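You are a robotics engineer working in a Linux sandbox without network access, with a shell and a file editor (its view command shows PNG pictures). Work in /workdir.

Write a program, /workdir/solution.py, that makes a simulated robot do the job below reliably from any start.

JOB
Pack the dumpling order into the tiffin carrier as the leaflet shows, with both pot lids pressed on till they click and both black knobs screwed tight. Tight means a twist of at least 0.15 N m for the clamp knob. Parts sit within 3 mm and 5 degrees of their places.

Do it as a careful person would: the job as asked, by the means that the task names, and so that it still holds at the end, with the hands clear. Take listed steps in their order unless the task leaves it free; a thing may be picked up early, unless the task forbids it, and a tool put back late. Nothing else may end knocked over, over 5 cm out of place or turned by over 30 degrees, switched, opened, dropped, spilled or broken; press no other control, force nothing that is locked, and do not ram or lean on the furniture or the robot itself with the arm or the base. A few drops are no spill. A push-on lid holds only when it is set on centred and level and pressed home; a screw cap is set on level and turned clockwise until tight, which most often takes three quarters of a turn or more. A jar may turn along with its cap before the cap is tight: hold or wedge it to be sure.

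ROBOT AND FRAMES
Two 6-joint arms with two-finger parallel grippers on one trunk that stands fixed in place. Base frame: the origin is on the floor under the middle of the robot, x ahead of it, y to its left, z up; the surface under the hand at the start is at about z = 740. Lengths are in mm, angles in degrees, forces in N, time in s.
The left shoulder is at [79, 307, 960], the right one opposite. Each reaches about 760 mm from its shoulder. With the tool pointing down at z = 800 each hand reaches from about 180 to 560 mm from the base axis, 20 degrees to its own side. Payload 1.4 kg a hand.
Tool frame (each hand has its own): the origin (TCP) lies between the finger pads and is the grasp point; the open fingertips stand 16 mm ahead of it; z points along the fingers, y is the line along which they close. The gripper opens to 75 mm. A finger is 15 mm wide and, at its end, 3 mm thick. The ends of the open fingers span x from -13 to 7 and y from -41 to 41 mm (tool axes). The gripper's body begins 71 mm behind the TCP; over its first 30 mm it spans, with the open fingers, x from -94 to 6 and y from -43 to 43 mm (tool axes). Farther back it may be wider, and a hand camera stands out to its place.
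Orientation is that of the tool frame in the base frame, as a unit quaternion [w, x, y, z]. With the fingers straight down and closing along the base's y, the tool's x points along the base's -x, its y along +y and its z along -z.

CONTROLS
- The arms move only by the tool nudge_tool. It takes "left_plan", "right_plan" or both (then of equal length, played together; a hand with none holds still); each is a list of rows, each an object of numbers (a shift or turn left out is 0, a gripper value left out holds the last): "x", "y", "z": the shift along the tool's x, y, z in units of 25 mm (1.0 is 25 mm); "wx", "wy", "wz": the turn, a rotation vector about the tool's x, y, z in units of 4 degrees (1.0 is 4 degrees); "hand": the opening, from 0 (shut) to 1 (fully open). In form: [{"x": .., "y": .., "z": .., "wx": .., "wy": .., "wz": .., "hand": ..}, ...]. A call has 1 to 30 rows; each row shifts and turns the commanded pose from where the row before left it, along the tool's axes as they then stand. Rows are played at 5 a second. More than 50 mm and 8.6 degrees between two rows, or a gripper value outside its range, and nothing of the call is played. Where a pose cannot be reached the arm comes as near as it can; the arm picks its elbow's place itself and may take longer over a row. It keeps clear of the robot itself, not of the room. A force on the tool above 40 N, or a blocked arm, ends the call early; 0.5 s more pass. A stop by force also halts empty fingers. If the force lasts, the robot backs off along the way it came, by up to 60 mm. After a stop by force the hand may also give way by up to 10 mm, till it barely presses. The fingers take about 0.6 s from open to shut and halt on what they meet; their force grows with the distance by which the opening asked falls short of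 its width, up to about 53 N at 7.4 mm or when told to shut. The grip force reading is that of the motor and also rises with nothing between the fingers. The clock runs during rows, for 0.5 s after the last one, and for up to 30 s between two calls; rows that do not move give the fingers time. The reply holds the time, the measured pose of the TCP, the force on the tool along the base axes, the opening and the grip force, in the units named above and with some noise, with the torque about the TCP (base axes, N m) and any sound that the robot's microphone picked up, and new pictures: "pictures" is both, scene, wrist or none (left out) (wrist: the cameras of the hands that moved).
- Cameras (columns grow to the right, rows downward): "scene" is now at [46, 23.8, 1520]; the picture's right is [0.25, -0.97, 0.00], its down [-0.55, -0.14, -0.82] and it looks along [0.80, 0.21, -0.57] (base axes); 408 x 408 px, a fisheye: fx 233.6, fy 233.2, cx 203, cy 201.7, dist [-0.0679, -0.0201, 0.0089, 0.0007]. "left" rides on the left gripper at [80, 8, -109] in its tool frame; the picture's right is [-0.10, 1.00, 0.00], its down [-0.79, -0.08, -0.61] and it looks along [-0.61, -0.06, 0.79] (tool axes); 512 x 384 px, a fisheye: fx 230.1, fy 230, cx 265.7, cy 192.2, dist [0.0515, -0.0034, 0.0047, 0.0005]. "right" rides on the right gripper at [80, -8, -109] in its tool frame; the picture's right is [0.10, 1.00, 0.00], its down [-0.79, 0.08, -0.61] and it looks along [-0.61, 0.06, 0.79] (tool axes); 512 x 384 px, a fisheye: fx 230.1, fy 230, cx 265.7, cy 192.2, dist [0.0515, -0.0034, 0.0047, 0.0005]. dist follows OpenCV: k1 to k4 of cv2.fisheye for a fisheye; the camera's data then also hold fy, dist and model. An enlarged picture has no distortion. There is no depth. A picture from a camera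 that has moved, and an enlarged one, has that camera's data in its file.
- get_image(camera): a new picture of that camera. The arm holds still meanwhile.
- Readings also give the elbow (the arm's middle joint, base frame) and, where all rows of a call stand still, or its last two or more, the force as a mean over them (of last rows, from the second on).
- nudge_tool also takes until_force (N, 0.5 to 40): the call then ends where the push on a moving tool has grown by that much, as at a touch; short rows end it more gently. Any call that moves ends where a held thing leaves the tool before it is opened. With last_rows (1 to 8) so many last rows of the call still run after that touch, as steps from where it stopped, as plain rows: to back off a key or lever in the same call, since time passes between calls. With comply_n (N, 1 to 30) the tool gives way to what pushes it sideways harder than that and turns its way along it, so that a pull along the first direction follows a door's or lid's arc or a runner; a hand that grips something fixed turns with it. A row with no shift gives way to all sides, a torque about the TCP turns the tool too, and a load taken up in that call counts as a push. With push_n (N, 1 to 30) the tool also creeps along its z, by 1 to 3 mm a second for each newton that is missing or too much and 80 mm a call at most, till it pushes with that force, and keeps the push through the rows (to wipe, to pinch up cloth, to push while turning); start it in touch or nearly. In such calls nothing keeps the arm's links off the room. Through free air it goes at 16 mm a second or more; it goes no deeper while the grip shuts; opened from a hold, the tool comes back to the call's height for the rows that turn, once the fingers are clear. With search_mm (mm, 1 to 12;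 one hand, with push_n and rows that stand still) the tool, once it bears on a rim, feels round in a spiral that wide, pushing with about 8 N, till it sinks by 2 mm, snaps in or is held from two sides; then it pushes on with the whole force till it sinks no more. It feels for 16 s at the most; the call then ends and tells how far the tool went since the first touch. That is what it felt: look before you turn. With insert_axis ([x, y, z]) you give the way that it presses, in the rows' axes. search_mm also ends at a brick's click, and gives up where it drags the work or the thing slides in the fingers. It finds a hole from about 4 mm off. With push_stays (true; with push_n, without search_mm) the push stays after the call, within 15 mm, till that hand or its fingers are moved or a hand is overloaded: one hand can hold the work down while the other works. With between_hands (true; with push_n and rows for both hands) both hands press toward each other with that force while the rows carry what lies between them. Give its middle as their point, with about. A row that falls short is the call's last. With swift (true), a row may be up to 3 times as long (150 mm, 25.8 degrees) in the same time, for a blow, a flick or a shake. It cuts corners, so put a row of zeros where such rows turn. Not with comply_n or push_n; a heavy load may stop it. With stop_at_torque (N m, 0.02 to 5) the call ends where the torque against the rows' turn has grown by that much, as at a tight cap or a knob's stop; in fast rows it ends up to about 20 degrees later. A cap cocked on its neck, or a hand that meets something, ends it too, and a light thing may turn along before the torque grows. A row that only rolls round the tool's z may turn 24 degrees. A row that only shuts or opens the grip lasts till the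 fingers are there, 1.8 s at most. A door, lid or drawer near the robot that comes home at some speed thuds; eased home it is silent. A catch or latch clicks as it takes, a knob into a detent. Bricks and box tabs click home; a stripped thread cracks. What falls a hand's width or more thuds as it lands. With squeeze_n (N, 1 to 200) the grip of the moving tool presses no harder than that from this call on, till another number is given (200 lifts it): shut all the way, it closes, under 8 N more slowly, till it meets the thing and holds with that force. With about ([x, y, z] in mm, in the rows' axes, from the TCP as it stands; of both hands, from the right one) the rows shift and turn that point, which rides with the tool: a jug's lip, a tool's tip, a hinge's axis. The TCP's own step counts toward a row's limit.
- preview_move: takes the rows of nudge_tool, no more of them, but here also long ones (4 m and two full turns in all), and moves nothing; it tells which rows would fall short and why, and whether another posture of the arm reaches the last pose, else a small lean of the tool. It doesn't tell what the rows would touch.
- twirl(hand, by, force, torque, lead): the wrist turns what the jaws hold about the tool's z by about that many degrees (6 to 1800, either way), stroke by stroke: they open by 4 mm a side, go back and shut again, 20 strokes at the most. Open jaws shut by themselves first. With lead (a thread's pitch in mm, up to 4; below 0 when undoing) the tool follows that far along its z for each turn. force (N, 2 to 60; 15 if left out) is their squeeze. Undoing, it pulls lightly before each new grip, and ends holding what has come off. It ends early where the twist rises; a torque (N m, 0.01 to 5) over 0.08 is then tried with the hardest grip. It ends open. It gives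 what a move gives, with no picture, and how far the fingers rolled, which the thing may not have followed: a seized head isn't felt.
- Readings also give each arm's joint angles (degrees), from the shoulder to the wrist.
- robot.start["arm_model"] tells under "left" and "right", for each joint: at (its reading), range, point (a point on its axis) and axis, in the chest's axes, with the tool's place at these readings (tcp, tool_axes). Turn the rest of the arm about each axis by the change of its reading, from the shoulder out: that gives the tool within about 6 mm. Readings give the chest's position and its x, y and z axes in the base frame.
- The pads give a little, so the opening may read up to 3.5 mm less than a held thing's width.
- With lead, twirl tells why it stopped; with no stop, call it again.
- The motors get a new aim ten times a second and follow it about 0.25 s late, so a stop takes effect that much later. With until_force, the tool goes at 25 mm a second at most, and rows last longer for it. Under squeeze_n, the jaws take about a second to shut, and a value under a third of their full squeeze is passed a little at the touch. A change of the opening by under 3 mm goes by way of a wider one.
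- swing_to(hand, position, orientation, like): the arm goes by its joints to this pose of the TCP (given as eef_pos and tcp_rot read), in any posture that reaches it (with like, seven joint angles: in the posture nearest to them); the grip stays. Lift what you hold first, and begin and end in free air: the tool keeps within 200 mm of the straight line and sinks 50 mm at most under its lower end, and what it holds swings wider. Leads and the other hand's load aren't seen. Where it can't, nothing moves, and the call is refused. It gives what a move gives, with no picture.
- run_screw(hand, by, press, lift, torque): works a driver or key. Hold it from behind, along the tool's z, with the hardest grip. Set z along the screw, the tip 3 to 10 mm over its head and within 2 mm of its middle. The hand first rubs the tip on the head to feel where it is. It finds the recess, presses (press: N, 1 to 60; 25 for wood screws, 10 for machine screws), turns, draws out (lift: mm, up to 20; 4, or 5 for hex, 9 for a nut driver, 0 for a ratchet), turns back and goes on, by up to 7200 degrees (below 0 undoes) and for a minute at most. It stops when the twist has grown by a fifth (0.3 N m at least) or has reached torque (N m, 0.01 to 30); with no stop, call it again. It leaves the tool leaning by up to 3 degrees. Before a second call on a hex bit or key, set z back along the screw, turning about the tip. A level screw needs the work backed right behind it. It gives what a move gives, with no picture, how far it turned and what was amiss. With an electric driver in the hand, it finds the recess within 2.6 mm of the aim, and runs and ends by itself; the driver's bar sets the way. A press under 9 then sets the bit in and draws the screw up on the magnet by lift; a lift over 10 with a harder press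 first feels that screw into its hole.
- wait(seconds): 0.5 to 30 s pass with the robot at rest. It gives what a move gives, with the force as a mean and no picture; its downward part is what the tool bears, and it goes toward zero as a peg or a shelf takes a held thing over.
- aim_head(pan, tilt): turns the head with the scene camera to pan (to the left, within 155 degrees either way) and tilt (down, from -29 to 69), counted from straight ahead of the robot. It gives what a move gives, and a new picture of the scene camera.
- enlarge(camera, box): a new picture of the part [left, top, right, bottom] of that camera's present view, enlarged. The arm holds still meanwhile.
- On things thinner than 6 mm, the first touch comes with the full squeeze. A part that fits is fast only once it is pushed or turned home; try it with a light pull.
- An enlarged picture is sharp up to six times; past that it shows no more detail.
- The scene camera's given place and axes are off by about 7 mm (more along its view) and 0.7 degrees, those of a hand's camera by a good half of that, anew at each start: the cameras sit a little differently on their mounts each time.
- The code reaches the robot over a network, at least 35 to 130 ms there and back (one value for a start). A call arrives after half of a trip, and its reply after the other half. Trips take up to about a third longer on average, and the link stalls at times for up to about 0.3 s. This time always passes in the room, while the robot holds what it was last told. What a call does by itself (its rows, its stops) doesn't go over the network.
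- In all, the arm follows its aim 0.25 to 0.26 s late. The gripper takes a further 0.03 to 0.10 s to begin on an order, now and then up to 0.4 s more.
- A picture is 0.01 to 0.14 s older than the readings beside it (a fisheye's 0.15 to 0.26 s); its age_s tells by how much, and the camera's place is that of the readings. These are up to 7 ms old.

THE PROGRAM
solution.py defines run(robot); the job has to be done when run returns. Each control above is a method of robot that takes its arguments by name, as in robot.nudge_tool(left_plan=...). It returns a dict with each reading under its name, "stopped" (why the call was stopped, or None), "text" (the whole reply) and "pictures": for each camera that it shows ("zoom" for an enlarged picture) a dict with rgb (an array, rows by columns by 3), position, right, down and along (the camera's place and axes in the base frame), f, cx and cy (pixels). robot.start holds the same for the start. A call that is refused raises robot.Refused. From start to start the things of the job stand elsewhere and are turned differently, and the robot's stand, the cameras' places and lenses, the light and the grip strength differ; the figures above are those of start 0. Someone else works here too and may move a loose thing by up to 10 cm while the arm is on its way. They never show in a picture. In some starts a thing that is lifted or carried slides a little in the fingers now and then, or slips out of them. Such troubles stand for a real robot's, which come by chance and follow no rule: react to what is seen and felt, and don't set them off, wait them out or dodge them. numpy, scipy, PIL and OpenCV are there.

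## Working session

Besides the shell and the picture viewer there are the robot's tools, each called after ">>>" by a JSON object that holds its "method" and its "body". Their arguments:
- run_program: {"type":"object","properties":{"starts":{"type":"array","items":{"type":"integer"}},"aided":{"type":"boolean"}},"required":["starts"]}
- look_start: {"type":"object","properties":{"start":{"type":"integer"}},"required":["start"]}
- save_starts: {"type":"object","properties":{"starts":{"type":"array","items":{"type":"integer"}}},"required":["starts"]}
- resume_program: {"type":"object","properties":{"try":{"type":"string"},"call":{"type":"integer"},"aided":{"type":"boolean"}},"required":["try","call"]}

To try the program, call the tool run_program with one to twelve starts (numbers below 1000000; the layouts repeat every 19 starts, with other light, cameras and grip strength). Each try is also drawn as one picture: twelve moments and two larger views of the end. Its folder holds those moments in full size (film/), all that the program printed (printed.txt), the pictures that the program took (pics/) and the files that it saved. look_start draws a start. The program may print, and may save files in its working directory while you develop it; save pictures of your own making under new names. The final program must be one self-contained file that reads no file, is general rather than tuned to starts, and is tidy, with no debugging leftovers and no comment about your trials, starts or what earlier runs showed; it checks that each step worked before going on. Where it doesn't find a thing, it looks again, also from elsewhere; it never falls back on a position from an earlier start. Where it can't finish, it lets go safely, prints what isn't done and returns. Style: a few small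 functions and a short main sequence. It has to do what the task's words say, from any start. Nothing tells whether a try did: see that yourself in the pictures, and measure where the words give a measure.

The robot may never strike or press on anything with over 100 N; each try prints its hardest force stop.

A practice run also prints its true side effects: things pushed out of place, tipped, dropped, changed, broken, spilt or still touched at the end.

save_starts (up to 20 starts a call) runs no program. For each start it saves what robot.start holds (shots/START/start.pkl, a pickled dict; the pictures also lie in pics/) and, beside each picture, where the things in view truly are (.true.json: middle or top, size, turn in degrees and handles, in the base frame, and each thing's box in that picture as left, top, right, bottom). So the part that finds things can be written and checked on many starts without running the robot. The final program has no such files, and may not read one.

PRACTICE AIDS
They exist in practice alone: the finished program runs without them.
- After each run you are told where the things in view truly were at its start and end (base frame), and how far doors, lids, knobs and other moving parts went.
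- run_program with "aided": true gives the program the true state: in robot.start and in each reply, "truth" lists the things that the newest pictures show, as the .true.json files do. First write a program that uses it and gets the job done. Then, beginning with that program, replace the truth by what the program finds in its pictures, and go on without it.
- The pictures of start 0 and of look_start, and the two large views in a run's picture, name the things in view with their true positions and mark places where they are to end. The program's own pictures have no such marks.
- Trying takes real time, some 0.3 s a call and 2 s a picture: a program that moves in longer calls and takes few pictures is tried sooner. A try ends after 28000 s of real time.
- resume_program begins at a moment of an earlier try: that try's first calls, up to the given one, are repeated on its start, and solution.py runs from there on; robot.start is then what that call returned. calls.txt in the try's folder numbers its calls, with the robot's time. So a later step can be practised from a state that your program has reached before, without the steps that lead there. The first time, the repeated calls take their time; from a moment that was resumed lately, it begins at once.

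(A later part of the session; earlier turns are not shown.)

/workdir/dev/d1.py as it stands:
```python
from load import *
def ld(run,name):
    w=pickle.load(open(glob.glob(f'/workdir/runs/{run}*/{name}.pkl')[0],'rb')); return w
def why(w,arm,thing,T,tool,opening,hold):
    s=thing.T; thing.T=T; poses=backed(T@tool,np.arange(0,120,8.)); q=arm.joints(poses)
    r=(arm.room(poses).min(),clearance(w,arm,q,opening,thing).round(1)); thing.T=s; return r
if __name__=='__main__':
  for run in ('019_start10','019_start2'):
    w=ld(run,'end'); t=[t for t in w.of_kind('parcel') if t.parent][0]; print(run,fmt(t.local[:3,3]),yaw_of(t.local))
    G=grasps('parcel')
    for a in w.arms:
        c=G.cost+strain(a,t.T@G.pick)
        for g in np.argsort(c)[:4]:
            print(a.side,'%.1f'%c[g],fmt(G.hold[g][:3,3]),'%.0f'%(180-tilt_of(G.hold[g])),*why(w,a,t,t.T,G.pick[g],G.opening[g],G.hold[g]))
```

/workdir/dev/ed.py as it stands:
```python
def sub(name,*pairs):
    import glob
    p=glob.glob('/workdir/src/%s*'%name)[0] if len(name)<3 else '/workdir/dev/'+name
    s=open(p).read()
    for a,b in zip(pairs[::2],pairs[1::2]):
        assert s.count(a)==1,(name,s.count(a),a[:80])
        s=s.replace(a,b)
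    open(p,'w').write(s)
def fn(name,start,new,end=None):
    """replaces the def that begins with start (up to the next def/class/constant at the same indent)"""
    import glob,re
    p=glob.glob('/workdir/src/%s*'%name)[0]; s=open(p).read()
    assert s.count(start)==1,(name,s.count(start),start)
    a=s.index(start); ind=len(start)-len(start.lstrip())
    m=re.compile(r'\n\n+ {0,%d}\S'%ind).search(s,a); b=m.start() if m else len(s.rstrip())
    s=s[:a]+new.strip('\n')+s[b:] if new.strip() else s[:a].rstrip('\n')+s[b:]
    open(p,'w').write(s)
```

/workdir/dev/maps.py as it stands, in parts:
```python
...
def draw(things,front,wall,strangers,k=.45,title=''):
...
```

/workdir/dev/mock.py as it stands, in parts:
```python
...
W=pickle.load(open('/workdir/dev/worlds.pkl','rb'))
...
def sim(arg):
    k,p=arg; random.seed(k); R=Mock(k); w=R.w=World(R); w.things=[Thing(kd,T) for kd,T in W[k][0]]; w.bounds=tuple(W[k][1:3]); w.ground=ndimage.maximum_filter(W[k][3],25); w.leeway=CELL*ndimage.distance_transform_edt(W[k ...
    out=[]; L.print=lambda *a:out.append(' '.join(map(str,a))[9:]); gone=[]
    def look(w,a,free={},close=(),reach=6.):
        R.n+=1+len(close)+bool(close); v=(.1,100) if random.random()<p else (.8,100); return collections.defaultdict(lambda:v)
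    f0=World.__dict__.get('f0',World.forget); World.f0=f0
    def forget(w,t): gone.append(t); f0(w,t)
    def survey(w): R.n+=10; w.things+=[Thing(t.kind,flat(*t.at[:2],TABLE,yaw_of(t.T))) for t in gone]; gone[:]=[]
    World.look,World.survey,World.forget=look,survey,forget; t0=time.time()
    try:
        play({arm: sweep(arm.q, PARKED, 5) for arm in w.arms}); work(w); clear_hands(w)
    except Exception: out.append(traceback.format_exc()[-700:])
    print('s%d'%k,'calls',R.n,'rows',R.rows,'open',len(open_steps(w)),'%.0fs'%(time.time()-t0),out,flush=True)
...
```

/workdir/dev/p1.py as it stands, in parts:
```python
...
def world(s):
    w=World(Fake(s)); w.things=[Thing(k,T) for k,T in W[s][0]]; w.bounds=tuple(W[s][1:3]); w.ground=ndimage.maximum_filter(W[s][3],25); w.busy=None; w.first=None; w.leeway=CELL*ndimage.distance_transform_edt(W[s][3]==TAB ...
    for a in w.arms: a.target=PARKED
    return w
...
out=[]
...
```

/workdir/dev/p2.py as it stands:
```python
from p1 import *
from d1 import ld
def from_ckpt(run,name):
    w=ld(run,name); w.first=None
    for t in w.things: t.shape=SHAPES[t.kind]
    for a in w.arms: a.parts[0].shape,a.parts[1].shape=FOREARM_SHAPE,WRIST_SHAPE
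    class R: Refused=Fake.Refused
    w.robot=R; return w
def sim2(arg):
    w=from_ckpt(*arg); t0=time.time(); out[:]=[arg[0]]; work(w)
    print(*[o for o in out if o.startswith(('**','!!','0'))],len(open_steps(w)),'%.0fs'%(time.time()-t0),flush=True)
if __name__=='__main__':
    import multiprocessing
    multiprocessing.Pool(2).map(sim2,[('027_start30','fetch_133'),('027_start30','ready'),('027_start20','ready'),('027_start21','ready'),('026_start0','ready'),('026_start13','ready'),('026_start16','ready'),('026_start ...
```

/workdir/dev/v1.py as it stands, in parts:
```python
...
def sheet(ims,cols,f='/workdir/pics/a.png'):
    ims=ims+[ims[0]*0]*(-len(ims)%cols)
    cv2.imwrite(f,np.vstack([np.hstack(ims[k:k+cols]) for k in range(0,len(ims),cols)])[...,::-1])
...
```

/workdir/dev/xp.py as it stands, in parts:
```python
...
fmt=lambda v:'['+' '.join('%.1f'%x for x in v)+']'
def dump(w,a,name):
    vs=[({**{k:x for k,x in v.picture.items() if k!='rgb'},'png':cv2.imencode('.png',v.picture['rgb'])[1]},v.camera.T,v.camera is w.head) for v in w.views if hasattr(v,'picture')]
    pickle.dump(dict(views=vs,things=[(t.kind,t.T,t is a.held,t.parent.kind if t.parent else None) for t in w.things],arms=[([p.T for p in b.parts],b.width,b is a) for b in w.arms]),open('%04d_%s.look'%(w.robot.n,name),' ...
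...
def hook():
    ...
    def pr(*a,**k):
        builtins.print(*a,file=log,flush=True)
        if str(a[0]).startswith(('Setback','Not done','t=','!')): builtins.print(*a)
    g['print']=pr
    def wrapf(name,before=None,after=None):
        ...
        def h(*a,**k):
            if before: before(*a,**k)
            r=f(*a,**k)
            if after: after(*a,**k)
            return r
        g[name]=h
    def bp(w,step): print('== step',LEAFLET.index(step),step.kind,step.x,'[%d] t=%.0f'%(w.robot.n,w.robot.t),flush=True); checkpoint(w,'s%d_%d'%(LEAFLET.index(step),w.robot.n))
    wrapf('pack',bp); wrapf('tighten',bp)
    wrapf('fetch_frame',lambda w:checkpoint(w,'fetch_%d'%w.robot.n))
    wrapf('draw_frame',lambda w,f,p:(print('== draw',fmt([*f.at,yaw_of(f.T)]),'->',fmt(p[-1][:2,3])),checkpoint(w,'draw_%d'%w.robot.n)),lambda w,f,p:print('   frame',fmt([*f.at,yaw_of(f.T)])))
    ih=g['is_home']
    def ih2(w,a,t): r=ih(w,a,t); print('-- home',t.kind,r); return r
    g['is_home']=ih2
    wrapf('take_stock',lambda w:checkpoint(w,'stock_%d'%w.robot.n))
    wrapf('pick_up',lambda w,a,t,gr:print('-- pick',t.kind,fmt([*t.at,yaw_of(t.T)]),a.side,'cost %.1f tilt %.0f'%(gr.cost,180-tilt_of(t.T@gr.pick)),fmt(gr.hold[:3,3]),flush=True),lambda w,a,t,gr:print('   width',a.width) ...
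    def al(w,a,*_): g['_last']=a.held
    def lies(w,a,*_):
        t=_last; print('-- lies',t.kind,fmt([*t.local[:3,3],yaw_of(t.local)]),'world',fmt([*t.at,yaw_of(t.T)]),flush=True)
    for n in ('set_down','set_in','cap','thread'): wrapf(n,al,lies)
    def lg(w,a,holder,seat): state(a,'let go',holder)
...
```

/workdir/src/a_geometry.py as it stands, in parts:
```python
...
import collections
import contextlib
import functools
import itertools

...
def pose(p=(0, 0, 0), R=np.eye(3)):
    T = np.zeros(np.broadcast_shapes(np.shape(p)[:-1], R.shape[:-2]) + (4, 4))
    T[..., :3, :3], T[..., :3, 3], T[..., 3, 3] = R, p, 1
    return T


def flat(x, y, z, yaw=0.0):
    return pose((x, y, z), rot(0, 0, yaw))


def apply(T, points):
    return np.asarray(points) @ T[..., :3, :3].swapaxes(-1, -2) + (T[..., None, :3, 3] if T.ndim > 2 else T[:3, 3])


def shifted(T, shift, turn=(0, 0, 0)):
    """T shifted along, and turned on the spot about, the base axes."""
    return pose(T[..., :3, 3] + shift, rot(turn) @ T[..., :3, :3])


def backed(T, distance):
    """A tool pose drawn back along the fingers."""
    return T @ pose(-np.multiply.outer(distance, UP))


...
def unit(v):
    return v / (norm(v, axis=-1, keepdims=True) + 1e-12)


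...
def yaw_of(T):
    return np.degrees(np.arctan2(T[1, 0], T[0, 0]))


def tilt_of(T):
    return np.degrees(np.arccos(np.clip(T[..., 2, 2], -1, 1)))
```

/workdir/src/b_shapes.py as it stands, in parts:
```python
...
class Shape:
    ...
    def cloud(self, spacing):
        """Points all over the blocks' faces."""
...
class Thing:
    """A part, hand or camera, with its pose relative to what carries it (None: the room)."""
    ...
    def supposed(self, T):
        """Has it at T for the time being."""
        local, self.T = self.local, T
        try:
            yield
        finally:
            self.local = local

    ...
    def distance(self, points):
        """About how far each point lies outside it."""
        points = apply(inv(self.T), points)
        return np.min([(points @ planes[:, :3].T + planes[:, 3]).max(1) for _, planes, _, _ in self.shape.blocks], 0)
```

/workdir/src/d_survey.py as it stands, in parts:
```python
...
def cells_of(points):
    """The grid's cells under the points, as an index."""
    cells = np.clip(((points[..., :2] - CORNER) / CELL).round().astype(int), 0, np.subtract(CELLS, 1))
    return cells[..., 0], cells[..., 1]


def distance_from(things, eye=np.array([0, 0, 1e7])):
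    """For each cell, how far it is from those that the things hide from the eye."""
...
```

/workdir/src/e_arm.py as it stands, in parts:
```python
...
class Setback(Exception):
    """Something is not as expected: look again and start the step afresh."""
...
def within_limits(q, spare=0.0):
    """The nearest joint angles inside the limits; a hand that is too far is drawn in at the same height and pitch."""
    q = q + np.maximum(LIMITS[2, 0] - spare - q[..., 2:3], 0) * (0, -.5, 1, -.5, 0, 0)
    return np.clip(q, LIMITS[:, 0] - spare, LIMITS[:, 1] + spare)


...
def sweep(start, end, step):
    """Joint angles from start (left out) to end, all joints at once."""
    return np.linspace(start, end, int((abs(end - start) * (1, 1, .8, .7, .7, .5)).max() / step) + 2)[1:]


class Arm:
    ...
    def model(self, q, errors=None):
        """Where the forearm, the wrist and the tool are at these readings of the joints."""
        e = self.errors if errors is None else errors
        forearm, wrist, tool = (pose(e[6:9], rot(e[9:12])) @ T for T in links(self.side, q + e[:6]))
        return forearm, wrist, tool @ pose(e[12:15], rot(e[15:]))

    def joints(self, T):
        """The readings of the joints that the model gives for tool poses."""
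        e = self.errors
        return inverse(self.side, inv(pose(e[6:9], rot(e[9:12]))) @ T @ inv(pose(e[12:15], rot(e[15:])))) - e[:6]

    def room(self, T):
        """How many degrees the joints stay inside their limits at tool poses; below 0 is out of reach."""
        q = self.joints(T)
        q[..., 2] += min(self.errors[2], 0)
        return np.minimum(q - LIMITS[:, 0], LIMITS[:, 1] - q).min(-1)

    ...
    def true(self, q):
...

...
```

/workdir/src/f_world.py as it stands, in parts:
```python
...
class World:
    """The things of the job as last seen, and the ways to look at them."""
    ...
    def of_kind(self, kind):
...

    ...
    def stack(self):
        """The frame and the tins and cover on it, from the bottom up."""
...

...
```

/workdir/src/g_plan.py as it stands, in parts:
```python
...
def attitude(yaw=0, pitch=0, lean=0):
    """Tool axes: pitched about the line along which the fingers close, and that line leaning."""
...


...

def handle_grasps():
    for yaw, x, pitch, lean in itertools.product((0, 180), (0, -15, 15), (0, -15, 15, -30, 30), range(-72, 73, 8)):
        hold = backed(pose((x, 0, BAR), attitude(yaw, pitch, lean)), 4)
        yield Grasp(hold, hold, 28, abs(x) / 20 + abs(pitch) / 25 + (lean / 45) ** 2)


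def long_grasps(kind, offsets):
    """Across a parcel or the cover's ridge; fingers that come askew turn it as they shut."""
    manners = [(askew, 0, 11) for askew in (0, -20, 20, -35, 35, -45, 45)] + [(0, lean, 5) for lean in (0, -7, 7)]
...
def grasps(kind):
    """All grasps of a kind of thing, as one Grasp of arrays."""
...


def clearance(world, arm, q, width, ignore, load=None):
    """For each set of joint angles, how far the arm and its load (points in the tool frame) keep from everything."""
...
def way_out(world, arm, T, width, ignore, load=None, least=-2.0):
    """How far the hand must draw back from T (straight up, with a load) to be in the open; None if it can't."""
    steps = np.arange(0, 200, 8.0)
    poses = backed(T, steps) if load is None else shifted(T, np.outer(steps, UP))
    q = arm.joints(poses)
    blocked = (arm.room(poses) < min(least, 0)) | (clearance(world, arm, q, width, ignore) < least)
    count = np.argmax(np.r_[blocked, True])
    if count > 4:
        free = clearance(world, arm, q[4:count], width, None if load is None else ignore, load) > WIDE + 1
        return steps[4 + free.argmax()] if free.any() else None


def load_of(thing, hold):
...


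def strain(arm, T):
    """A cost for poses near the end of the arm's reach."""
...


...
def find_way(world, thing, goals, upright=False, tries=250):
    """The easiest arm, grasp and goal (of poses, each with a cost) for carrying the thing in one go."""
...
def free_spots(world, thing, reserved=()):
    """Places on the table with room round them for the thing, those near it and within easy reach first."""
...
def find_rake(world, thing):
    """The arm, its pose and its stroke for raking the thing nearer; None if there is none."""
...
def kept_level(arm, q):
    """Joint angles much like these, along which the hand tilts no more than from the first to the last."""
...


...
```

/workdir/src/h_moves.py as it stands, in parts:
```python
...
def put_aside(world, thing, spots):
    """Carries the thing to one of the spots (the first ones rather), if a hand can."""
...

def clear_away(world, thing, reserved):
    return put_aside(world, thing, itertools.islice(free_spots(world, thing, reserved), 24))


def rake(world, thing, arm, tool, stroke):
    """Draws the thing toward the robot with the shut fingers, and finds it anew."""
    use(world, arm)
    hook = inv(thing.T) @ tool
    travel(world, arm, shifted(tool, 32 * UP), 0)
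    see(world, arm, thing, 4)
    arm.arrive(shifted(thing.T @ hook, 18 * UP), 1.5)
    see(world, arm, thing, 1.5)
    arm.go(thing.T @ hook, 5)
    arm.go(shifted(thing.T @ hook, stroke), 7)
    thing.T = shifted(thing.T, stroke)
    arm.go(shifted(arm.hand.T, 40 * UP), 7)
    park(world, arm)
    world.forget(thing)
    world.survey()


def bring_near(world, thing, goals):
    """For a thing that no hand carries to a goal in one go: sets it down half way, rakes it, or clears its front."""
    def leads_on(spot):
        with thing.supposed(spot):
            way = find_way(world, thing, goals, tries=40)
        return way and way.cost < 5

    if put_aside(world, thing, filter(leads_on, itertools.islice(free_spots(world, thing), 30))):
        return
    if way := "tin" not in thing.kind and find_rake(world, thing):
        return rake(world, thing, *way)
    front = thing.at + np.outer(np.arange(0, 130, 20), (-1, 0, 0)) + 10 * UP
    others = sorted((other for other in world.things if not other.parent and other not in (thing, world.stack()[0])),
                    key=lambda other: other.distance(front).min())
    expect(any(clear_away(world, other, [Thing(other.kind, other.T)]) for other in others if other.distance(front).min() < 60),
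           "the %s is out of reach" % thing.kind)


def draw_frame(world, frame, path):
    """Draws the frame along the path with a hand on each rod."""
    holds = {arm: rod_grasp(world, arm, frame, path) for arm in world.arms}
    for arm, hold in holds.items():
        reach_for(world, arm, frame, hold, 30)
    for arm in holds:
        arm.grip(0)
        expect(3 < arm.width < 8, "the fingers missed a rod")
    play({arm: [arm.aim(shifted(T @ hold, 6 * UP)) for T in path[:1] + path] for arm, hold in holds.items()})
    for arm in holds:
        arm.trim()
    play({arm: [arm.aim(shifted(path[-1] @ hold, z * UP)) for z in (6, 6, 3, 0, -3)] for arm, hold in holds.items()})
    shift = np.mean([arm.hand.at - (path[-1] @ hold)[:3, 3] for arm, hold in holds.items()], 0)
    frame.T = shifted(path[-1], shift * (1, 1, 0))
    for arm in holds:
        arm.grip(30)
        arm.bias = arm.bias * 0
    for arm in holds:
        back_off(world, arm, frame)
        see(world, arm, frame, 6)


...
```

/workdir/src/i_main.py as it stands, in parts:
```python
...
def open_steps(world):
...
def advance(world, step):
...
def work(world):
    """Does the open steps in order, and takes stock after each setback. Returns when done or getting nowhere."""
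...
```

```bash
cd /workdir/dev; export OMP_NUM_THREADS=1 OPENBLAS_NUM_THREADS=1; grep "^-- pick\|^-- near\|^Setb\|^==\|^-- lies.*tin" ../runs/026_start6/log.txt | cut -c1-140| head -50; cat > /tmp/t.py <<'EOF'
import sys; sys.path.insert(0,'/workdir/dev')
from p2 import *
w=from_ckpt('026_start6','ready'); out[:]=[]
L.work.__globals__['attempt']
import collections
while True:
    st=open_steps(w)[0]
    if st.kind=='red tin': break
    advance(w,st)
print(*out)
for t in w.things:
    if not t.parent: print(t.kind,fmt([*t.at[:2],yaw_of(t.T)]))
pickle.dump([(t.kind,t.T) for t in w.things],open('/tmp/th.pkl','wb'))
w.robot=None
for a in w.arms: a.robot=None
pickle.dump(w,open('/tmp/w6.pkl','wb'))
EOF
python3 /tmp/t.py; sed -n 1,40p maps.py
```

```text
-- pick parcel [513.0 70.1 740.0 9.4] right cost 1.4 tilt 30 [-5.5 0.0 24.9]
-- pick pot [431.8 0.3 740.0 0.1] right cost 0.0 tilt 0 [0.0 0.0 25.0]
-- pick pot [513.8 -132.3 740.0 0.1] right cost 0.0 tilt 0 [0.0 0.0 25.0]
-- pick knob [489.7 -65.8 740.0 0.3] right cost 0.0 tilt 0 [0.0 0.0 19.5]
== draw [653.1 9.8 740.0 109.2] -> [456.0 -30.0]
== step 0 blue tin 0 [124] t=233
-- near blue tin
-- pick red tin [610.7 264.4 740.0 90.5] left cost 1.9 tilt 33 [15.2 41.0 28.4]
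-- lies red tin [547.2 -35.0 740.0 89.1] world [547.2 -35.0 740.0 89.1]
== step 0 blue tin 0 [144] t=296
-- pick blue tin [729.7 293.5 740.0 87.4] left cost 3.1 tilt 42 [-2.1 41.0 30.3]
-- lies blue tin [0.0 0.0 7.0 0.0] world [447.9 -28.1 747.0 90.1]
== step 1 parcel -49.5 [231] t=392
-- pick parcel [494.5 -206.3 740.0 -2.1] right cost 0.0 tilt 0 [0.0 0.0 23.5]
== step 2 parcel 49.5 [257] t=442
-- pick parcel [479.7 257.9 740.0 168.1] left cost 0.2 tilt 10 [1.9 -0.0 24.5]
Setback [283] the parcel is off its place ['pack', 'set_in']
== step 2 parcel 49.5 [298] t=502
-- near parcel
Setback [298] the parcel is out of reach ['pack', 'bring_near']
== step 2 parcel 49.5 [310] t=526
-- near parcel
Setback [310] the parcel is out of reach ['pack', 'bring_near']
== step 2 parcel 49.5 [322] t=552
-- near parcel
Setback [322] the parcel is out of reach ['pack', 'bring_near']
== step 2 parcel 49.5 [334] t=577
-- near parcel
Setback [334] the parcel is out of reach ['pack', 'bring_near']
== step 2 parcel 49.5 [346] t=601
-- near parcel
Setback [346] the parcel is out of reach ['pack', 'bring_near']
== step 2 parcel 49.5 [358] t=625
-- near parcel
Setback [358] the parcel is out of reach ['pack', 'bring_near']
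== step 2 parcel 49.5 [370] t=648
-- near parcel
Setback [370] the parcel is out of reach ['pack', 'bring_near']
par:r2.1(t30) ->[499 -204 0] pot:r0.0(t0) ->[451 -336 -45] pot:r0.0(t0) ->[523 -264 15] kno:r0.0(t0) ->[463 -480 -75] 
    **near red:l2.0(t46) ->[559 -24 90] blu:l2.7(t36) par:l1.1(t20) par:l1.4(t10) par:r0.4(t10) yel:r0.8(t20) par:l1.0(t20) par:l1.4(t10) par:l1.0(t20)
red tin [559.0 -24.0 90.0]
cover [712.3 -245.6 89.3]
pot [451.0 -336.0 -45.0]
pot [523.0 -264.0 15.0]
dish [469.0 -273.2 0.2]
lid [500.7 -427.4 0.1]
lid [517.8 -361.6 -0.2]
handle [754.0 26.1 91.0]
frame [456.0 -30.0 90.0]
knob [463.0 -480.0 -75.0]
knob [547.0 126.6 0.5]
from load import *
COL={'frame':(150,150,150),'blue tin':(40,110,200),'yellow tin':(220,190,40),'red tin':(200,40,40),'cover':(230,220,180),'handle':(150,90,40),'parcel':(90,150,40),'pot':(230,120,60),'dish':(40,50,140),'lid':(40,200,90),'knob':(10,10,10)}
def draw(things,front,wall,strangers,k=.45,title=''):
    Hh,Ww=int(660*k),int(1200*k); im=np.full((Hh,Ww,3),255,np.uint8)
    px=lambda P:np.c_[(620-P[:,1])*k,(900-P[:,0])*k].round().astype(np.int32)
    v,u=np.indices((Hh,Ww)); X,Y=900-v/k,620-u/k
    i=np.clip(((X-CORNER[0])/CELL).astype(int),0,CELLS[0]-1); j=np.clip(((Y-CORNER[1])/CELL).astype(int),0,CELLS[1]-1)
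    im[X<front]=(215,200,170); im[strangers[i,j]>TABLE+1]=(255,180,255)
    for s in (1,-1):
        for r in (489,534,616): cv2.circle(im,tuple(px(np.array([[60,300*s]]))[0].tolist()),int(r*k),(200,200,200),1)
    for t in sorted(things,key=lambda t:t.at[2]):
        for b in t.shape.blocks: cv2.fillConvexPoly(im,cv2.convexHull(px(apply(t.T,b[0]))),COL[t.kind])
    cv2.putText(im,title,(5,18),0,.6,(0,0,0)); im[-1]=0; im[:,-1]=0
    return im
if __name__=='__main__':
    W=pickle.load(open('worlds.pkl','rb'))
    ims=[draw([Thing(k,T) for k,T in W[s][0]],*W[s][1:],k=.4,title=str(s)) for s in range(19)]
    sheet(ims,4,'a.png')
```

```bash
cd /workdir/dev; export OMP_NUM_THREADS=1 OPENBLAS_NUM_THREADS=1; cat > /tmp/e2.py <<'EOF'
import sys; sys.path.insert(0,'/workdir/dev')
from ed import *
sub('a','import contextlib\n','import contextlib\nimport copy\n')
fn('h','def clear_away','''
def clear_away(world, thing, reserved):
    return put_aside(world, thing, itertools.islice(free_spots(world, thing, reserved), 24))


def clear_front(world, thing):
    """Takes away something that lies in front of the thing, best to where the grown carrier won't shut it in."""
    frame, grown = world.stack()[0], copy.copy(world)
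    grown.things = world.things + [Thing("red tin", frame.T @ flat(0, 0, PLATE + k * TIN_HEIGHT)) for k in range(3)]

    def stays_in_reach(other, spot):
        with other.supposed(spot):
            return find_way(grown, other, [(spot, 0)], tries=20)

    front = thing.at + np.outer(np.arange(0, 130, 20), (-1, 0, 0)) + 10 * UP
    gaps = {other: other.distance(front).min() for other in world.things if not other.parent and other not in (thing, frame)}
    for careful, other in itertools.product((True, False), sorted((t for t in gaps if gaps[t] < 60), key=gaps.get)):
        spots = itertools.islice(free_spots(world, other, [Thing(other.kind, other.T)]), 40)
        if put_aside(world, other, (spot for spot in spots if not careful or stays_in_reach(other, spot))):
            return
    raise Setback("the %s is out of reach" % thing.kind)
''')
s=open('/workdir/src/h_moves.py').read()
a=s.index('    front = thing.at + np.outer(np.arange(0, 130, 20), (-1, 0, 0)) + 10 * UP\n    others'); b=s.index('\n\ndef draw_frame')
s=s[:a]+'    clear_front(world, thing)\n'+s[b:]
open('/workdir/src/h_moves.py','w').write(s)
EOF
python3 /tmp/e2.py; cat > p3.py <<'EOF'
"""planner on jittered layouts with learnt arm errors"""
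from p2 import *
E=[]
if not os.path.exists('errs.pkl'):
    for f in sorted(glob.glob('/workdir/runs/02[4-9]*/ready.pkl')+glob.glob('/workdir/runs/02[4-9]*/end.pkl')):
        try: w=pickle.load(open(f,'rb')); E.append([a.errors for a in w.arms])
        except Exception as e: print(f,e)
    pickle.dump(E,open('errs.pkl','wb'))
E=pickle.load(open('errs.pkl','rb'))
def make(seed):
    r=np.random.default_rng(seed); w=world(seed%19); d=r.uniform(-6,6,2)
    for a,e in zip(w.arms,E[r.integers(len(E))]): a.errors=e
    w.bounds=(w.bounds[0]+d[0],w.bounds[1]+d[1])
    for t in w.things: t.T=shifted(t.T,(*(d+r.uniform(-3,3,2)),0),(0,0,r.uniform(-2,2)))
    return w,r
def someone(w,r):
    loose=[t for t in w.things if not t.parent and t.kind!='frame']
    if not loose: return
    t=loose[r.integers(len(loose))]; room=np.where(w.ground>TABLE,0,distance_from([o for o in w.things if o is not t]))
    for _ in range(50):
        T=shifted(t.T,rot(0,0,r.uniform(0,360))@(r.uniform(30,100),0,0),(0,0,r.uniform(-20,20))); P=apply(T,t.shape.cloud(12))
        if room[cells_of(P)].min()>12 and P[:,0].min()>w.bounds[0]+10 and np.hypot(T[0,3]-60,abs(T[1,3])-300)<max(600,np.hypot(t.at[0]-60,abs(t.at[1])-300)):
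            out.append('~%s%s'%(t.kind,fmt(T[:2,3]))); t.T=T; return
adv=L.advance
def sim3(seed):
    w,r=make(seed); t0=time.time(); out[:]=[]; when=r.integers(0,25); n=[0]
    def a(w,st):
        if n[0]==when: someone(w,r)
        n[0]+=1
        if sum(o.startswith('!!') for o in out)>1: raise KeyError
        adv(w,st)
    L.advance=a
    try: work(w)
    except KeyError: pass
    k=len(open_steps(w))
    print(seed,'L%d'%(seed%19),'ok' if not k else 'FAIL %d'%k,'%.0fs'%(time.time()-t0),sum(':' in o for o in out),*([o for o in out if o.startswith(('!!','~'))] if k else ['rake']*sum('rake' in o for o in out)),flush=True)
    if k or len(sys.argv)==2: print('     ',*out)
if __name__=='__main__':
    import multiprocessing
    multiprocessing.Pool(2).map(sim3,range(*map(int,sys.argv[1:])) if len(sys.argv)>2 else [int(sys.argv[1])],1)
EOF
cat > /tmp/t.py <<'EOF'
import sys; sys.path.insert(0,'/workdir/dev')
from p2 import *
w=from_ckpt('026_start6','ready'); out[:]=[]; t0=time.time()
try:
  while open_steps(w): advance(w,open_steps(w)[0])
except Setback as e: print(e)
print(*out,time.time()-t0)
EOF
python3 /tmp/t.py & python3 -c "import p3; print(len(p3.E))"; wait; timeout 480 python3 p3.py 0 57 | cut -c1-700
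```

```text
6
par:r2.1(t30) ->[499 -204 0] pot:r0.0(t0) ->[451 -336 -45] pot:r0.0(t0) ->[523 -264 15] kno:r0.0(t0) ->[463 -480 -75] 
    **near red:l2.0(t46) ->[619 12 150] blu:l2.7(t36) par:l1.1(t20) par:l1.4(t10) par:r0.4(t10) yel:r0.8(t20) par:l1.0(t20) par:l1.4(t10) par:l1.0(t20) red:l1.8(t45) dis:r0.0(t0) pot:r0.0(t0) pot:r1.3(t20) lid:r0.0(t0) lid:r1.3(t20) **near **rake cover [712.3 -245.6 89.3] r t40 room 15 off [0.3 -28.9 4.5] stroke [-130.0 -0.0 -0.0] cov:r2.4(t20) han:l5.4(t74) kno:r0.0(t0) kno:l1.3(t20) screw l screw r screw l 40.264973163604736multiprocessing.pool.RemoteTraceback: 
"""
Traceback (most recent call last):
  File "/workdir/dev/p3.py", line 26, in sim3
    w,r=make(seed); t0=time.time(); out[:]=[]; when=r.integers(0,25); n=[0]
        ~~~~^^^^^^
  File "/workdir/dev/p3.py", line 12, in make
    for a,e in zip(w.arms,E[r.integers(len(E))]): a.errors=e
                          ~^^^^^^^^^^^^^^^^^^^^
KeyError: np.int64(1)
"""

The above exception was the direct cause of the following exception:

Traceback (most recent call last):
  File "/workdir/dev/p3.py", line 40, in <module>
    multiprocessing.Pool(2).map(sim3,range(*map(int,sys.argv[1:])) if len(sys.argv)>2 else [int(sys.argv[1])],1)
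    ~~~~~~~~~~~~~~~~~~~~~~~~~~~^^^^^^^^^^^^^^^^^^^^^^^^^^^^^^^^^^^^^^^^^^^^^^^^^^^^^^^^^^^^^^^^^^^^^^^^^^^^^^^^^
KeyError: np.int64(1)
```

```bash
cd /workdir/dev; export OMP_NUM_THREADS=1 OPENBLAS_NUM_THREADS=1; sed -i 's/errs.pkl/armerrs.pkl/g' p3.py; python3 -c "import p3; print(len(p3.E))"; timeout 560 python3 p3.py 0 57 | cut -c1-800
```

```text
32
1 L1 ok 12s 24 rake
2 L2 ok 7s 23
3 L3 ok 7s 24
4 L4 ok 8s 24
0 L0 ok 35s 26
6 L6 ok 27s 23 rake
7 L7 ok 12s 26
5 L5 FAIL 14 44s 14 !!Setback: the parcel is out of reach !!Setback: the parcel is out of reach
8 L8 ok 8s 22
      par:l0.0(t0) ->[392.7 180 0] par:r0.4(t10) ->[392.7 -348 0] pot:r0.0(t0) ->[524.7 -372 -45] kno:l0.0(t0) ->[440.7 228 -45] kno:r0.0(t0) ->[368.7 -216 -15] 
    blu:l0.6(t14) par:l1.0(t0) par:l1.0(t0) par:l0.0(t0) yel:r0.8(t20) par:r1.0(t0) par:l1.4(t10) **near !!Setback: the parcel is out of reach **near !!Setback: the parcel is out of reach
9 L9 ok 11s 25
10 L10 ok 9s 24
11 L11 ok 22s 25 rake
12 L12 ok 26s 24
14 L14 ok 6s 23
13 L13 ok 19s 24 rake
15 L15 ok 18s 25
16 L16 ok 17s 25 rake
17 L17 ok 9s 21
18 L18 ok 13s 24 rake
20 L1 ok 11s 24 rake
21 L2 ok 7s 23
22 L3 ok 6s 24
19 L0 ok 37s 26
23 L4 ok 7s 24
24 L5 ok 32s 25
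26 L7 ok 8s 24
25 L6 FAIL 6 40s 22 ~cover[717.3 -291.6] !!Setback: the handle is out of reach !!Setback: the handle is out of reach
27 L8 ok 8s 22
      par:r2.4(t30) ->[504.9 -204 0] pot:r0.0(t0) ->[456.9 -348 -165] pot:r0.0(t0) ->[528.9 -300 -135] kno:r0.0(t0) ->[468.9 -480 -105] 
    **near red:l2.0(t46) ->[600.9 -12 120] blu:l3.8(t48) par:l1.0(t20) par:l1.4(t10) ~cover[717.3 -291.6] par:r0.4(t10) yel:r1.0(t22) par:l1.0(t20) par:l1.2(t20) par:l1.0(t20) red:r1.9(t37) dis:r0.0(t0) pot:r0.0(t0) pot:r1.3(t20) lid:r0.0(t0) lid:r1.3(t20) cov:r7.7(t45) **near !!Setback: the handle is out of reach **near !!Setback: the handle is out of reach
28 L9 ok 11s 23 rake
29 L10 ok 10s 25
30 L11 ok 12s 26
32 L13 ok 11s 23 rake
31 L12 ok 22s 24
33 L14 ok 6s 23
35 L16 ok 12s 24 rake rake
34 L15 ok 17s 25
36 L17 ok 8s 20
37 L18 ok 12s 25 rake
39 L1 ok 12s 25
40 L2 ok 7s 23
38 L0 ok 33s 26
41 L3 ok 8s 24
42 L4 ok 7s 24
43 L5 ok 34s 25
45 L7 ok 7s 24
44 L6 ok 38s 23 rake
46 L8 ok 7s 22
47 L9 ok 11s 25
48 L10 ok 13s 25
49 L11 ok 12s 25 rake
51 L13 ok 13s 23 rake
50 L12 ok 23s 24
52 L14 ok 7s 23
54 L16 ok 9s 25
53 L15 ok 21s 25
55 L17 ok 12s 22
56 L18 ok 11s 23 rake
```

```bash
cd /workdir/dev; export OMP_NUM_THREADS=1 OPENBLAS_NUM_THREADS=1; cat > /tmp/t.py <<'EOF'
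import sys; sys.path.insert(0,'/workdir/dev')
import p3; from p3 import *
mk=p3.make
def one(seed):
    def m(s): global W_; W_,r=mk(s); return W_,r
    p3.make=m; sim3(seed); w=W_; w.robot=None
    for a in w.arms: a.robot=None
    pickle.dump(w,open('/tmp/w%d.pkl'%seed,'wb'))
    for t in w.things:
        if not t.parent: print(t.kind,fmt([*t.at[:2],yaw_of(t.T)]))
    return maps.draw(w.things,*w.bounds,ndimage.minimum_filter(w.ground,25),k=.6)
import multiprocessing
sheet(multiprocessing.Pool(2).map(one,[5,25]),2,'a.png')
EOF
python3 /tmp/t.py | cut -c1-100
```

```text
25 L6 FAIL 6 44s 22 ~cover[717.3 -291.6] !!Setback: the handle is out of reach !!Setback: the handle
5 L5 FAIL 14 45s 14 !!Setback: the parcel is out of reach !!Setback: the parcel is out of reach
      par:r2.4(t30) ->[504.9 -204 0] pot:r0.0(t0) ->[456.9 -348 -165] pot:r0.0(t0) ->[528.9 -300 -13
    **near red:l2.0(t46) ->[600.9 -12 120] blu:l3.8(t48) par:l1.0(t20) par:l1.4(t10) ~cover[717.3 -2
handle [761.2 21.6 89.2]
frame [461.9 -30.0 90.0]
knob [555.7 126.2 -1.3]
knob [468.9 -480.0 -105.0]
      par:l0.0(t0) ->[392.7 180 0] par:r0.4(t10) ->[392.7 -348 0] pot:r0.0(t0) ->[524.7 -372 -45] kn
    blu:l0.6(t14) par:l1.0(t0) par:l1.0(t0) par:l0.0(t0) yel:r0.8(t20) par:r1.0(t0) par:l1.4(t10) **
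red tin [513.3 328.5 84.1]
cover [622.7 -212.1 85.8]
parcel [434.1 495.8 86.4]
pot [524.7 -372.0 -45.0]
pot [672.8 6.0 -1.4]
dish [474.0 -423.6 1.4]
lid [390.9 -163.2 1.3]
lid [371.0 -275.8 -1.1]
handle [609.0 52.1 85.8]
frame [415.0 0.0 90.0]
knob [440.7 228.0 -45.0]
knob [368.7 -216.0 -15.0]
```

View /workdir/pics/a.png

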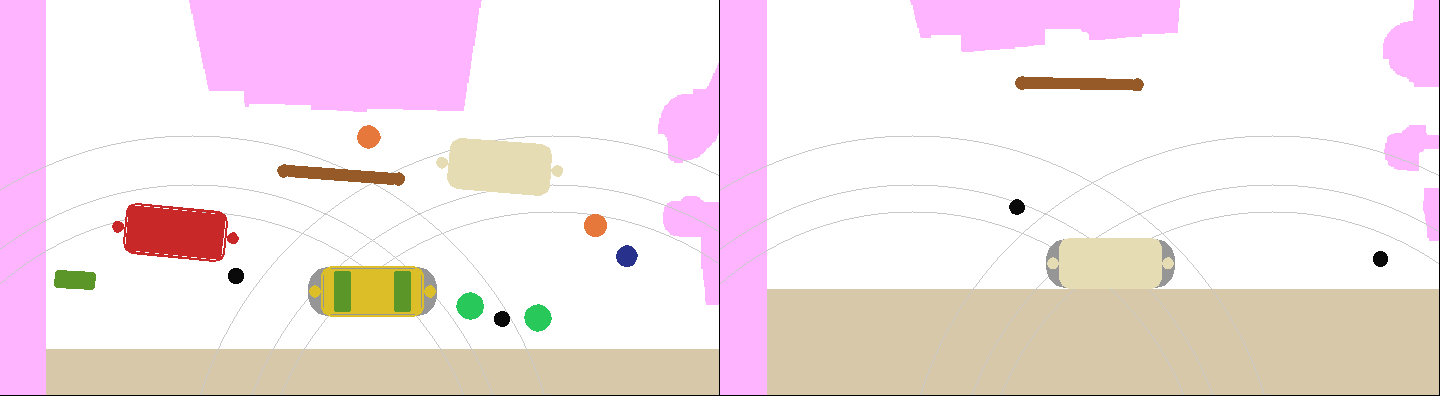

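```bash
cd /workdir/dev; export OMP_NUM_THREADS=1 OPENBLAS_NUM_THREADS=1; cat > /tmp/t.py <<'EOF'
import sys; sys.path.insert(0,'/workdir/dev')
from d1 import *
for seed,kind in ((5,'parcel'),(25,'handle')):
    w=pickle.load(open('/tmp/w%d.pkl'%seed,'rb')); t=[t for t in w.loose(kind)][0]; G=grasps(kind)
    print(kind,fmt(t.at),w.bounds)
    for a in w.arms:
        room=a.room(t.T@G.pick); c=G.cost+strain(a,t.T@G.pick); ok=np.flatnonzero(np.isfinite(c)); print(a.side,len(ok),'max room %.1f'%room.max())
        R=[]
        for g in ok:
            cl=clearance(w,a,a.joints(backed(t.T@G.pick[g],np.arange(0,48,8.))),G.opening[g],t); R.append((cl.min(),g,cl))
        R.sort(key=lambda r:-r[0])
        for m,g,cl in R[:7]:
            print('  cost %.1f room %.0f tilt %.0f'%(c[g],room[g],180-tilt_of(G.pick[g])),fmt(G.pick[g][:3,3]),fmt(cl),[way_out(w,a,t.T@G.pick[g],G.opening[g],t,ld_,NEAR) for ld_ in (None,load_of(t,G.hold[g]))])
    print('rake',find_rake(w,t))
EOF
python3 /tmp/t.py
```

```text
parcel [434.1 495.8 740.0] (np.float64(319.6600350849446), np.float64(546.5152894768379))
left 324 max room 64.1
  cost 5.1 room 42 tilt 45 [6.2 0.0 23.8] [8.2 13.8 16.3 16.8 16.9 17.4] [np.float64(32.0), None]
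  cost 6.6 room 42 tilt 45 [6.2 0.0 23.8] [8.2 13.8 16.3 16.8 16.9 17.4] [np.float64(32.0), None]
  cost 4.1 room 42 tilt 45 [-7.8 0.0 23.8] [8.2 13.8 15.8 16.2 16.3 16.8] [np.float64(32.0), None]
  cost 5.6 room 42 tilt 45 [-7.8 0.0 23.8] [8.2 13.8 15.8 16.2 16.3 16.8] [np.float64(32.0), None]
  cost 3.1 room 49 tilt 38 [-6.8 0.0 24.4] [8.2 14.5 17.6 17.7 22.5 39.3] [np.float64(32.0), None]
  cost 4.6 room 49 tilt 38 [-6.8 0.0 24.4] [8.2 14.5 17.6 17.7 22.5 39.0] [np.float64(32.0), None]
  cost 5.1 room 41 tilt 45 [-21.8 0.0 23.8] [8.2 13.8 15.8 15.6 15.8 16.2] [np.float64(32.0), None]
right 0 max room -12.2
rake None
handle [761.2 21.6 740.0] (np.float64(419.92865479878407), np.float64(535.618744422052))
left 0 max room -12.2
right 0 max room -12.2
rake None
```

```bash
cd /workdir/dev; ls ../shots | tr '\n' ' '; cat > /tmp/t.py <<'EOF'
import json,glob,numpy as np
R={}
for d in glob.glob('/workdir/shots/*'):
    s=int(d.split('/')[-1]); T={}
    for f in glob.glob(d+'/pics/*.true.json'):
        j=json.load(open(f)); j=j if isinstance(j,list) else j.get('things',j)
        for t in j:
            if t['name'] in('carrying handle','carrier frame','tin cover'): T[t['name']]=t['centre'][:2]+[t['yaw']]
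    R[s]=T
for l in range(19):
    print(l,*['| s%d h%s f%s'%(s,R[s].get('carrying handle'),R[s].get('carrier frame')) for s in sorted(R) if s%19==l])
EOF
python3 /tmp/t.py
```

```text
0 1 10 11 12 13 14 15 16 17 18 19 2 22 23 24 25 26 27 28 29 3 30 31 32 33 34 35 36 37 4 43 49 5 6 68 7 8 9 0 | s0 h[714.0, -58.0, -87.0] f[628.0, -37.0, -92.0] | s19 h[714.0, -58.0, -87.0] f[628.0, -37.0, -92.0]
1 | s1 h[723.0, 87.0, -90.0] f[623.0, 69.0, -82.0]
2 | s2 h[683.0, -28.0, -95.0] f[572.0, -27.0, -96.0]
3 | s3 h[744.0, 82.0, -88.0] f[613.0, 121.0, -97.0] | s22 h[744.0, 82.0, -88.0] f[613.0, 121.0, -97.0]
4 | s4 h[709.0, 11.0, -95.0] f[618.0, -18.0, -86.0] | s23 h[709.0, 11.0, -95.0] f[618.0, -18.0, -86.0]
5 | s5 h[620.0, 47.0, 88.0] f[553.0, 30.0, -90.0] | s24 h[620.0, 47.0, 88.0] f[553.0, 30.0, -90.0] | s43 h[620.0, 47.0, 88.0] f[553.0, 30.0, -90.0]
6 | s6 h[763.0, 35.0, -89.0] f[662.0, 18.0, -70.0] | s25 h[763.0, 35.0, -89.0] f[662.0, 17.0, -70.0]
7 | s7 h[667.0, 79.0, -90.0] f[574.0, 64.0, -92.0] | s26 h[667.0, 78.0, -90.0] f[574.0, 64.0, -92.0]
8 | s8 h[693.0, 137.0, 92.0] f[567.0, 146.0, -122.0] | s27 h[693.0, 137.0, 92.0] f[567.0, 146.0, -122.0]
9 | s9 h[698.0, 180.0, -86.0] f[615.0, 127.0, -89.0] | s28 h[698.0, 180.0, -86.0] f[615.0, 127.0, -89.0]
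10 | s10 h[722.0, 137.0, -95.0] f[624.0, 63.0, -101.0] | s29 h[722.0, 138.0, -95.0] f[624.0, 63.0, -101.0]
11 | s11 h[728.0, 136.0, -91.0] f[603.0, 130.0, -90.0] | s30 h[728.0, 136.0, -91.0] f[603.0, 130.0, -90.0] | s49 h[728.0, 136.0, -91.0] f[603.0, 130.0, -90.0] | s68 h[728.0, 136.0, -91.0] f[603.0, 130.0, -90.0]
12 | s12 h[669.0, 60.0, -84.0] f[578.0, 19.0, -83.0] | s31 h[669.0, 60.0, -84.0] f[578.0, 19.0, -83.0]
13 | s13 h[739.0, 51.0, -90.0] f[652.0, 37.0, -102.0] | s32 h[739.0, 51.0, -90.0] f[652.0, 37.0, -102.0]
14 | s14 h[662.0, 31.0, -87.0] f[577.0, 18.0, -86.0] | s33 h[662.0, 31.0, -87.0] f[577.0, 18.0, -86.0]
15 | s15 h[731.0, 80.0, -89.0] f[633.0, 96.0, -86.0] | s34 h[731.0, 80.0, -89.0] f[633.0, 96.0, -86.0]
16 | s16 h[733.0, 29.0, -95.0] f[603.0, -20.0, -90.0] | s35 h[733.0, 29.0, -95.0] f[603.0, -20.0, -90.0]
17 | s17 h[625.0, 14.0, 85.0] f[534.0, 16.0, -99.0] | s36 h[625.0, 14.0, 85.0] f[534.0, 16.0, -99.0]
18 | s18 h[747.0, 144.0, -75.0] f[651.0, 129.0, -93.0] | s37 h[747.0, 144.0, -75.0] f[651.0, 129.0, -93.0]
```

```bash
cd /workdir/dev; export OMP_NUM_THREADS=1 OPENBLAS_NUM_THREADS=1; cat > /tmp/e3.py <<'EOF'
import sys; sys.path.insert(0,'/workdir/dev')
from ed import *
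sub('g','''        free = clearance(world, arm, q[4:count], width, None if load is None else ignore, load) > WIDE + 1
''','''        gaps = clearance(world, arm, q[4:count], width, None if load is None else ignore, load)
        free = gaps > (WIDE + 1 if count < 20 else np.clip(gaps[-1] - 1, NEAR + 2, WIDE + 1))     # as beside the wall
''')
EOF
python3 /tmp/e3.py; cat > /tmp/t.py <<'EOF'
import sys; sys.path.insert(0,'/workdir/dev')
from p2 import *
def fam(xs,backs,pitches):
    def g():
        for yaw,x,b,pitch,lean in itertools.product((0,180),xs,backs,pitches,range(-72,73,8)):
            hold=backed(pose((x,0,BAR),attitude(yaw,pitch,lean)),b); yield Grasp(hold,hold,28,0)
    return Grasp(*map(np.array,zip(*g())))
for run in ('024_start6','025_start6','026_start6','024_start18','026_start13'):
    w=from_ckpt(run,'ready'); t=w.of_kind('handle')[0]; a=w.arms[0]; o=[]
    for G in (fam((0,15,-15),[4],(0,15,-15,30,-30)),fam((25,-25),[4],(0,15,-15,30,-30)),fam((25,-25),[7],(0,15,-15,30,-30)),fam((25,-25),[7],(0,15,-15,30,-30,42,-42))):
        for dx in range(-10,80):
            c=strain(a,shifted(t.T,(dx,0,0))@G.pick)
            if not np.isfinite(c).any(): break
            best=G.pick[c.argmin()]
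        o.append('%d %s'%(dx-1,fmt([*best[:3,3],*best[:3,2]*10,best[2,1]*10])))
    print(run,fmt(t.at[:2]),*o,sep='\n    ')
EOF
python3 /tmp/t.py
```

```text
024_start6
    [753.9 26.3]
    4 [17.0 3.3 37.1 -5.0 -8.2 -2.7 9.5]
    8 [27.0 3.3 37.1 -5.0 -8.2 -2.7 9.5]
    11 [28.5 5.8 37.9 -5.0 -8.2 -2.7 9.5]
    11 [28.5 5.8 37.9 -5.0 -8.2 -2.7 9.5]
025_start6
    [751.3 25.5]
    5 [17.0 3.3 37.1 -5.0 -8.2 -2.7 9.5]
    9 [27.0 3.3 37.1 -5.0 -8.2 -2.7 9.5]
    12 [28.5 5.8 37.9 -5.0 -8.2 -2.7 9.5]
    12 [28.5 5.8 37.9 -5.0 -8.2 -2.7 9.5]
026_start6
    [754.0 26.1]
    4 [17.0 3.3 37.1 -5.0 -8.2 -2.7 9.5]
    8 [27.0 3.3 37.1 -5.0 -8.2 -2.7 9.5]
    11 [28.5 5.8 37.9 -5.0 -8.2 -2.7 9.5]
    11 [28.5 5.8 37.9 -5.0 -8.2 -2.7 9.5]
024_start18
    [739.7 146.4]
    71 [16.0 3.7 37.2 -2.6 -9.2 -3.0 -9.5]
    75 [26.0 3.7 37.2 -2.6 -9.2 -3.0 -9.5]
    78 [26.8 6.4 38.1 -2.6 -9.2 -3.0 -9.5]
    78 [29.7 4.9 37.6 -6.7 -7.1 -2.3 9.5]
026_start13
    [730.5 46.3]
    49 [17.0 3.3 37.1 -5.0 -8.2 -2.7 9.5]
    52 [27.0 3.3 37.1 -5.0 -8.2 -2.7 9.5]
    56 [28.5 5.8 37.9 -5.0 -8.2 -2.7 9.5]
    56 [28.5 5.8 37.9 -5.0 -8.2 -2.7 9.5]
```

```bash
cd /workdir/dev; export OMP_NUM_THREADS=1 OPENBLAS_NUM_THREADS=1; cat > /tmp/e3.py <<'EOF'
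import sys; sys.path.insert(0,'/workdir/dev')
from ed import *
fn('g','def handle_grasps','''
def handle_grasps():
    """Across the bar; near its end and with the very fingertips to reach farthest."""
    for yaw, (x, ahead), pitch, lean in itertools.product(
            (0, 180), ((0, 4), (-15, 4), (15, 4), (-24, 7), (24, 7)), (0, -15, 15, -30, 30), range(-72, 73, 8)):
        hold = backed(pose((x, 0, BAR), attitude(yaw, pitch, lean)), ahead)
        yield Grasp(hold, hold, 28, abs(x) / 20 + (ahead - 4) / 3 + abs(pitch) / 25 + (lean / 45) ** 2)
''')
sub('xp.py',"""    ih=g['is_home']
""","""    wrapf('draw_over',lambda w,a,t,h,p:print('-- over',t.kind,fmt(gap(p,t.local)),fmt(h[:3,3])))
    ld0=g['look_down']
    def ld1(w,a,t,p): r=ld0(w,a,t,p); print('   off %.1f'%r,fmt(gap(p,t.local)[[0,1,5]]),fmt([*t.at,yaw_of(t.T)])); return r
    g['look_down']=ld1
    fih0=World.find_in_hand
    def fih(w,a,v):
        s=a.pads.local; fih0(w,a,v)
        if a.pads.local is not s: print('   IN HAND',a.held.kind,fmt(gap(s,a.pads.local)))
    World.find_in_hand=fih
    ih=g['is_home']
""","('Setback','Not done','t=','!')","('Setback','Not ','t=','!')")
sub('mock.py',"w.bounds=tuple(W[k][1:3]);","w.bounds=tuple(W[k][1:3]);")
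EOF
python3 /tmp/e3.py; (python3 p3.py 5 | head -1 & python3 p3.py 25 | head -1; wait); timeout 400 python3 mock.py 0 1 2 6 13 | cut -c1-600;  timeout 300 python3 mock.py .01 3 7 | cut -c1-600
```

```text
5 L5 ok 41s 26 rake
25 L6 ok 41s 23
s1 calls 629 rows 3416 open 0 37s []
s2 calls 534 rows 2817 open 4 54s ['no free path for the left hand', 'no free path for the left hand', 'no free path for the left hand', 'no free path for the left hand', 'no free path for the left hand', 'no free path for the left hand', 'no free path for the left hand', 'no free path for the left hand', 'y", line 153, in set_down\n    bring(world, arm, spot)\n    ~~~~~^^^^^^^^^^^^^^^^^^\n  File "/workdir/src/h_moves.py", line 118, in bring\n    travel(world, arm, holding_at(arm, shifted(goal, (clearance_over(world, arm, goal) or 60) * UP)))\n    ~~~~~~^^^^^^^^^^^^^^^^^^^^^^^^^^^^^^^^^^^^^^^^
s13 calls 622 rows 3376 open 0 31s []
s6 calls 646 rows 3590 open 0 55s []
s7 calls 671 rows 3461 open 0 28s ['the blue tin is not where it was', 'the handle has shifted in the fingers']
s3 calls 685 rows 3608 open 0 32s ['the lid is not where it was', 'the cover has shifted in the fingers']
```

```bash
cd /workdir/dev; export OMP_NUM_THREADS=1 OPENBLAS_NUM_THREADS=1; cat > /tmp/t.py <<'EOF'
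import sys; sys.path.insert(0,'/workdir/dev')
import mock; from mock import *
r0=L.route
def route(w,a,end,width):
    try: return r0(w,a,end,width)
    except Setback:
        h=a.held; print(h and h.kind,fmt(a.target),fmt(end),fmt(a.hand.at),fmt(a.true(end)[:3,3]),180-tilt_of(a.hand.T),180-tilt_of(a.true(end)),[f.name for f in traceback.extract_stack()][-6:])
        w.robot=None
        for b in w.arms: b.robot=None
        pickle.dump((w,a.side,end,width),open('/tmp/r.pkl','wb')); sys.exit()
L.route=route; sim((2,0))
EOF
python3 /tmp/t.py; cat > /tmp/t2.py <<'EOF'
import sys; sys.path.insert(0,'/workdir/dev')
from load import *
w,side,end,width=pickle.load(open('/tmp/r.pkl','rb')); a=w.arms[side=='right']; h=a.held
load_=load_of(h,inv(h.T)@a.hand.T); print(clearance(w,a,np.array([a.target,end]),width,h,load_),fmt(h.at),w.bounds)
for t in w.things:
    if not t.parent: print(t.kind,fmt(t.at))
for q in (a.target,end):
    T=a.model(q)[2]; inward=unit(np.r_[np.array([60,300])-T[:2,3],0])
    for up in (0,20,50,90,130):
        o=[]
        for pull in (0,50,110):
            v=within_limits(a.joints(shifted(T,up*UP+pull*inward))); s=kept_level(a,np.vstack([q,sweep(q,v,1.2)]))[1:]; o.append('%.1f'%clearance(w,a,s,width,h,load_).min())
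        print(up,o)
EOF
python3 /tmp/t2.py
```

```text
knob [-67.4 71.6 36.9 70.2 9.9 97.5] [-21.9 18.9 95.9 63.9 -9.9 -97.0] [330.7 -164.5 792.5] [370.5 97.8 931.0] 10.000415740825929 10.000000000000028 ['advance', 'pack', 'thread', 'bring', 'travel', 'route']
s2 calls 510 rows 2751 open 4 31s [' recent call last):\n  File "/workdir/dev/mock.py", line 46, in sim\n    play({arm: sweep(arm.q, PARKED, 5) for arm in w.arms}); work(w); clear_hands(w)\n                                                            ~~~~^^^\n  File "/workdir/src/i_main.py", line 146, in work\n    sure = (sure and not world.missing() or attempt(take_stock, world)) and attempt(advance, world, steps[0])\n                                                                            ~~~~~~~^^^^^^^^^^^^^^^^^^^^^^^^^^\n  File "/workdir/src/i_main.py", line 136, in attempt\n    except (Setback, world.robot.Refused) as trouble:\n                     ^^^^^^^^^^^^^^^^^^^\nAttributeError: \'NoneType\' object has no attribute \'Refused\'\n']
[14.3 19.8] [332.5 -164.0 772.0] (np.float64(324.0), np.float64(499.2049999999999))
frame [370.0 -0.0 740.0]
0 ['14.3', '0.7', '0.6']
20 ['14.5', '7.0', '6.2']
50 ['14.7', '10.0', '8.8']
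90 ['14.5', '11.7', '10.8']
130 ['14.8', '13.1', '11.7']
0 ['19.8', '20.2', '20.8']
20 ['26.4', '22.2', '21.8']
50 ['26.9', '25.3', '23.2']
90 ['26.2', '28.3', '25.1']
130 ['25.5', '36.4', '27.6']
```

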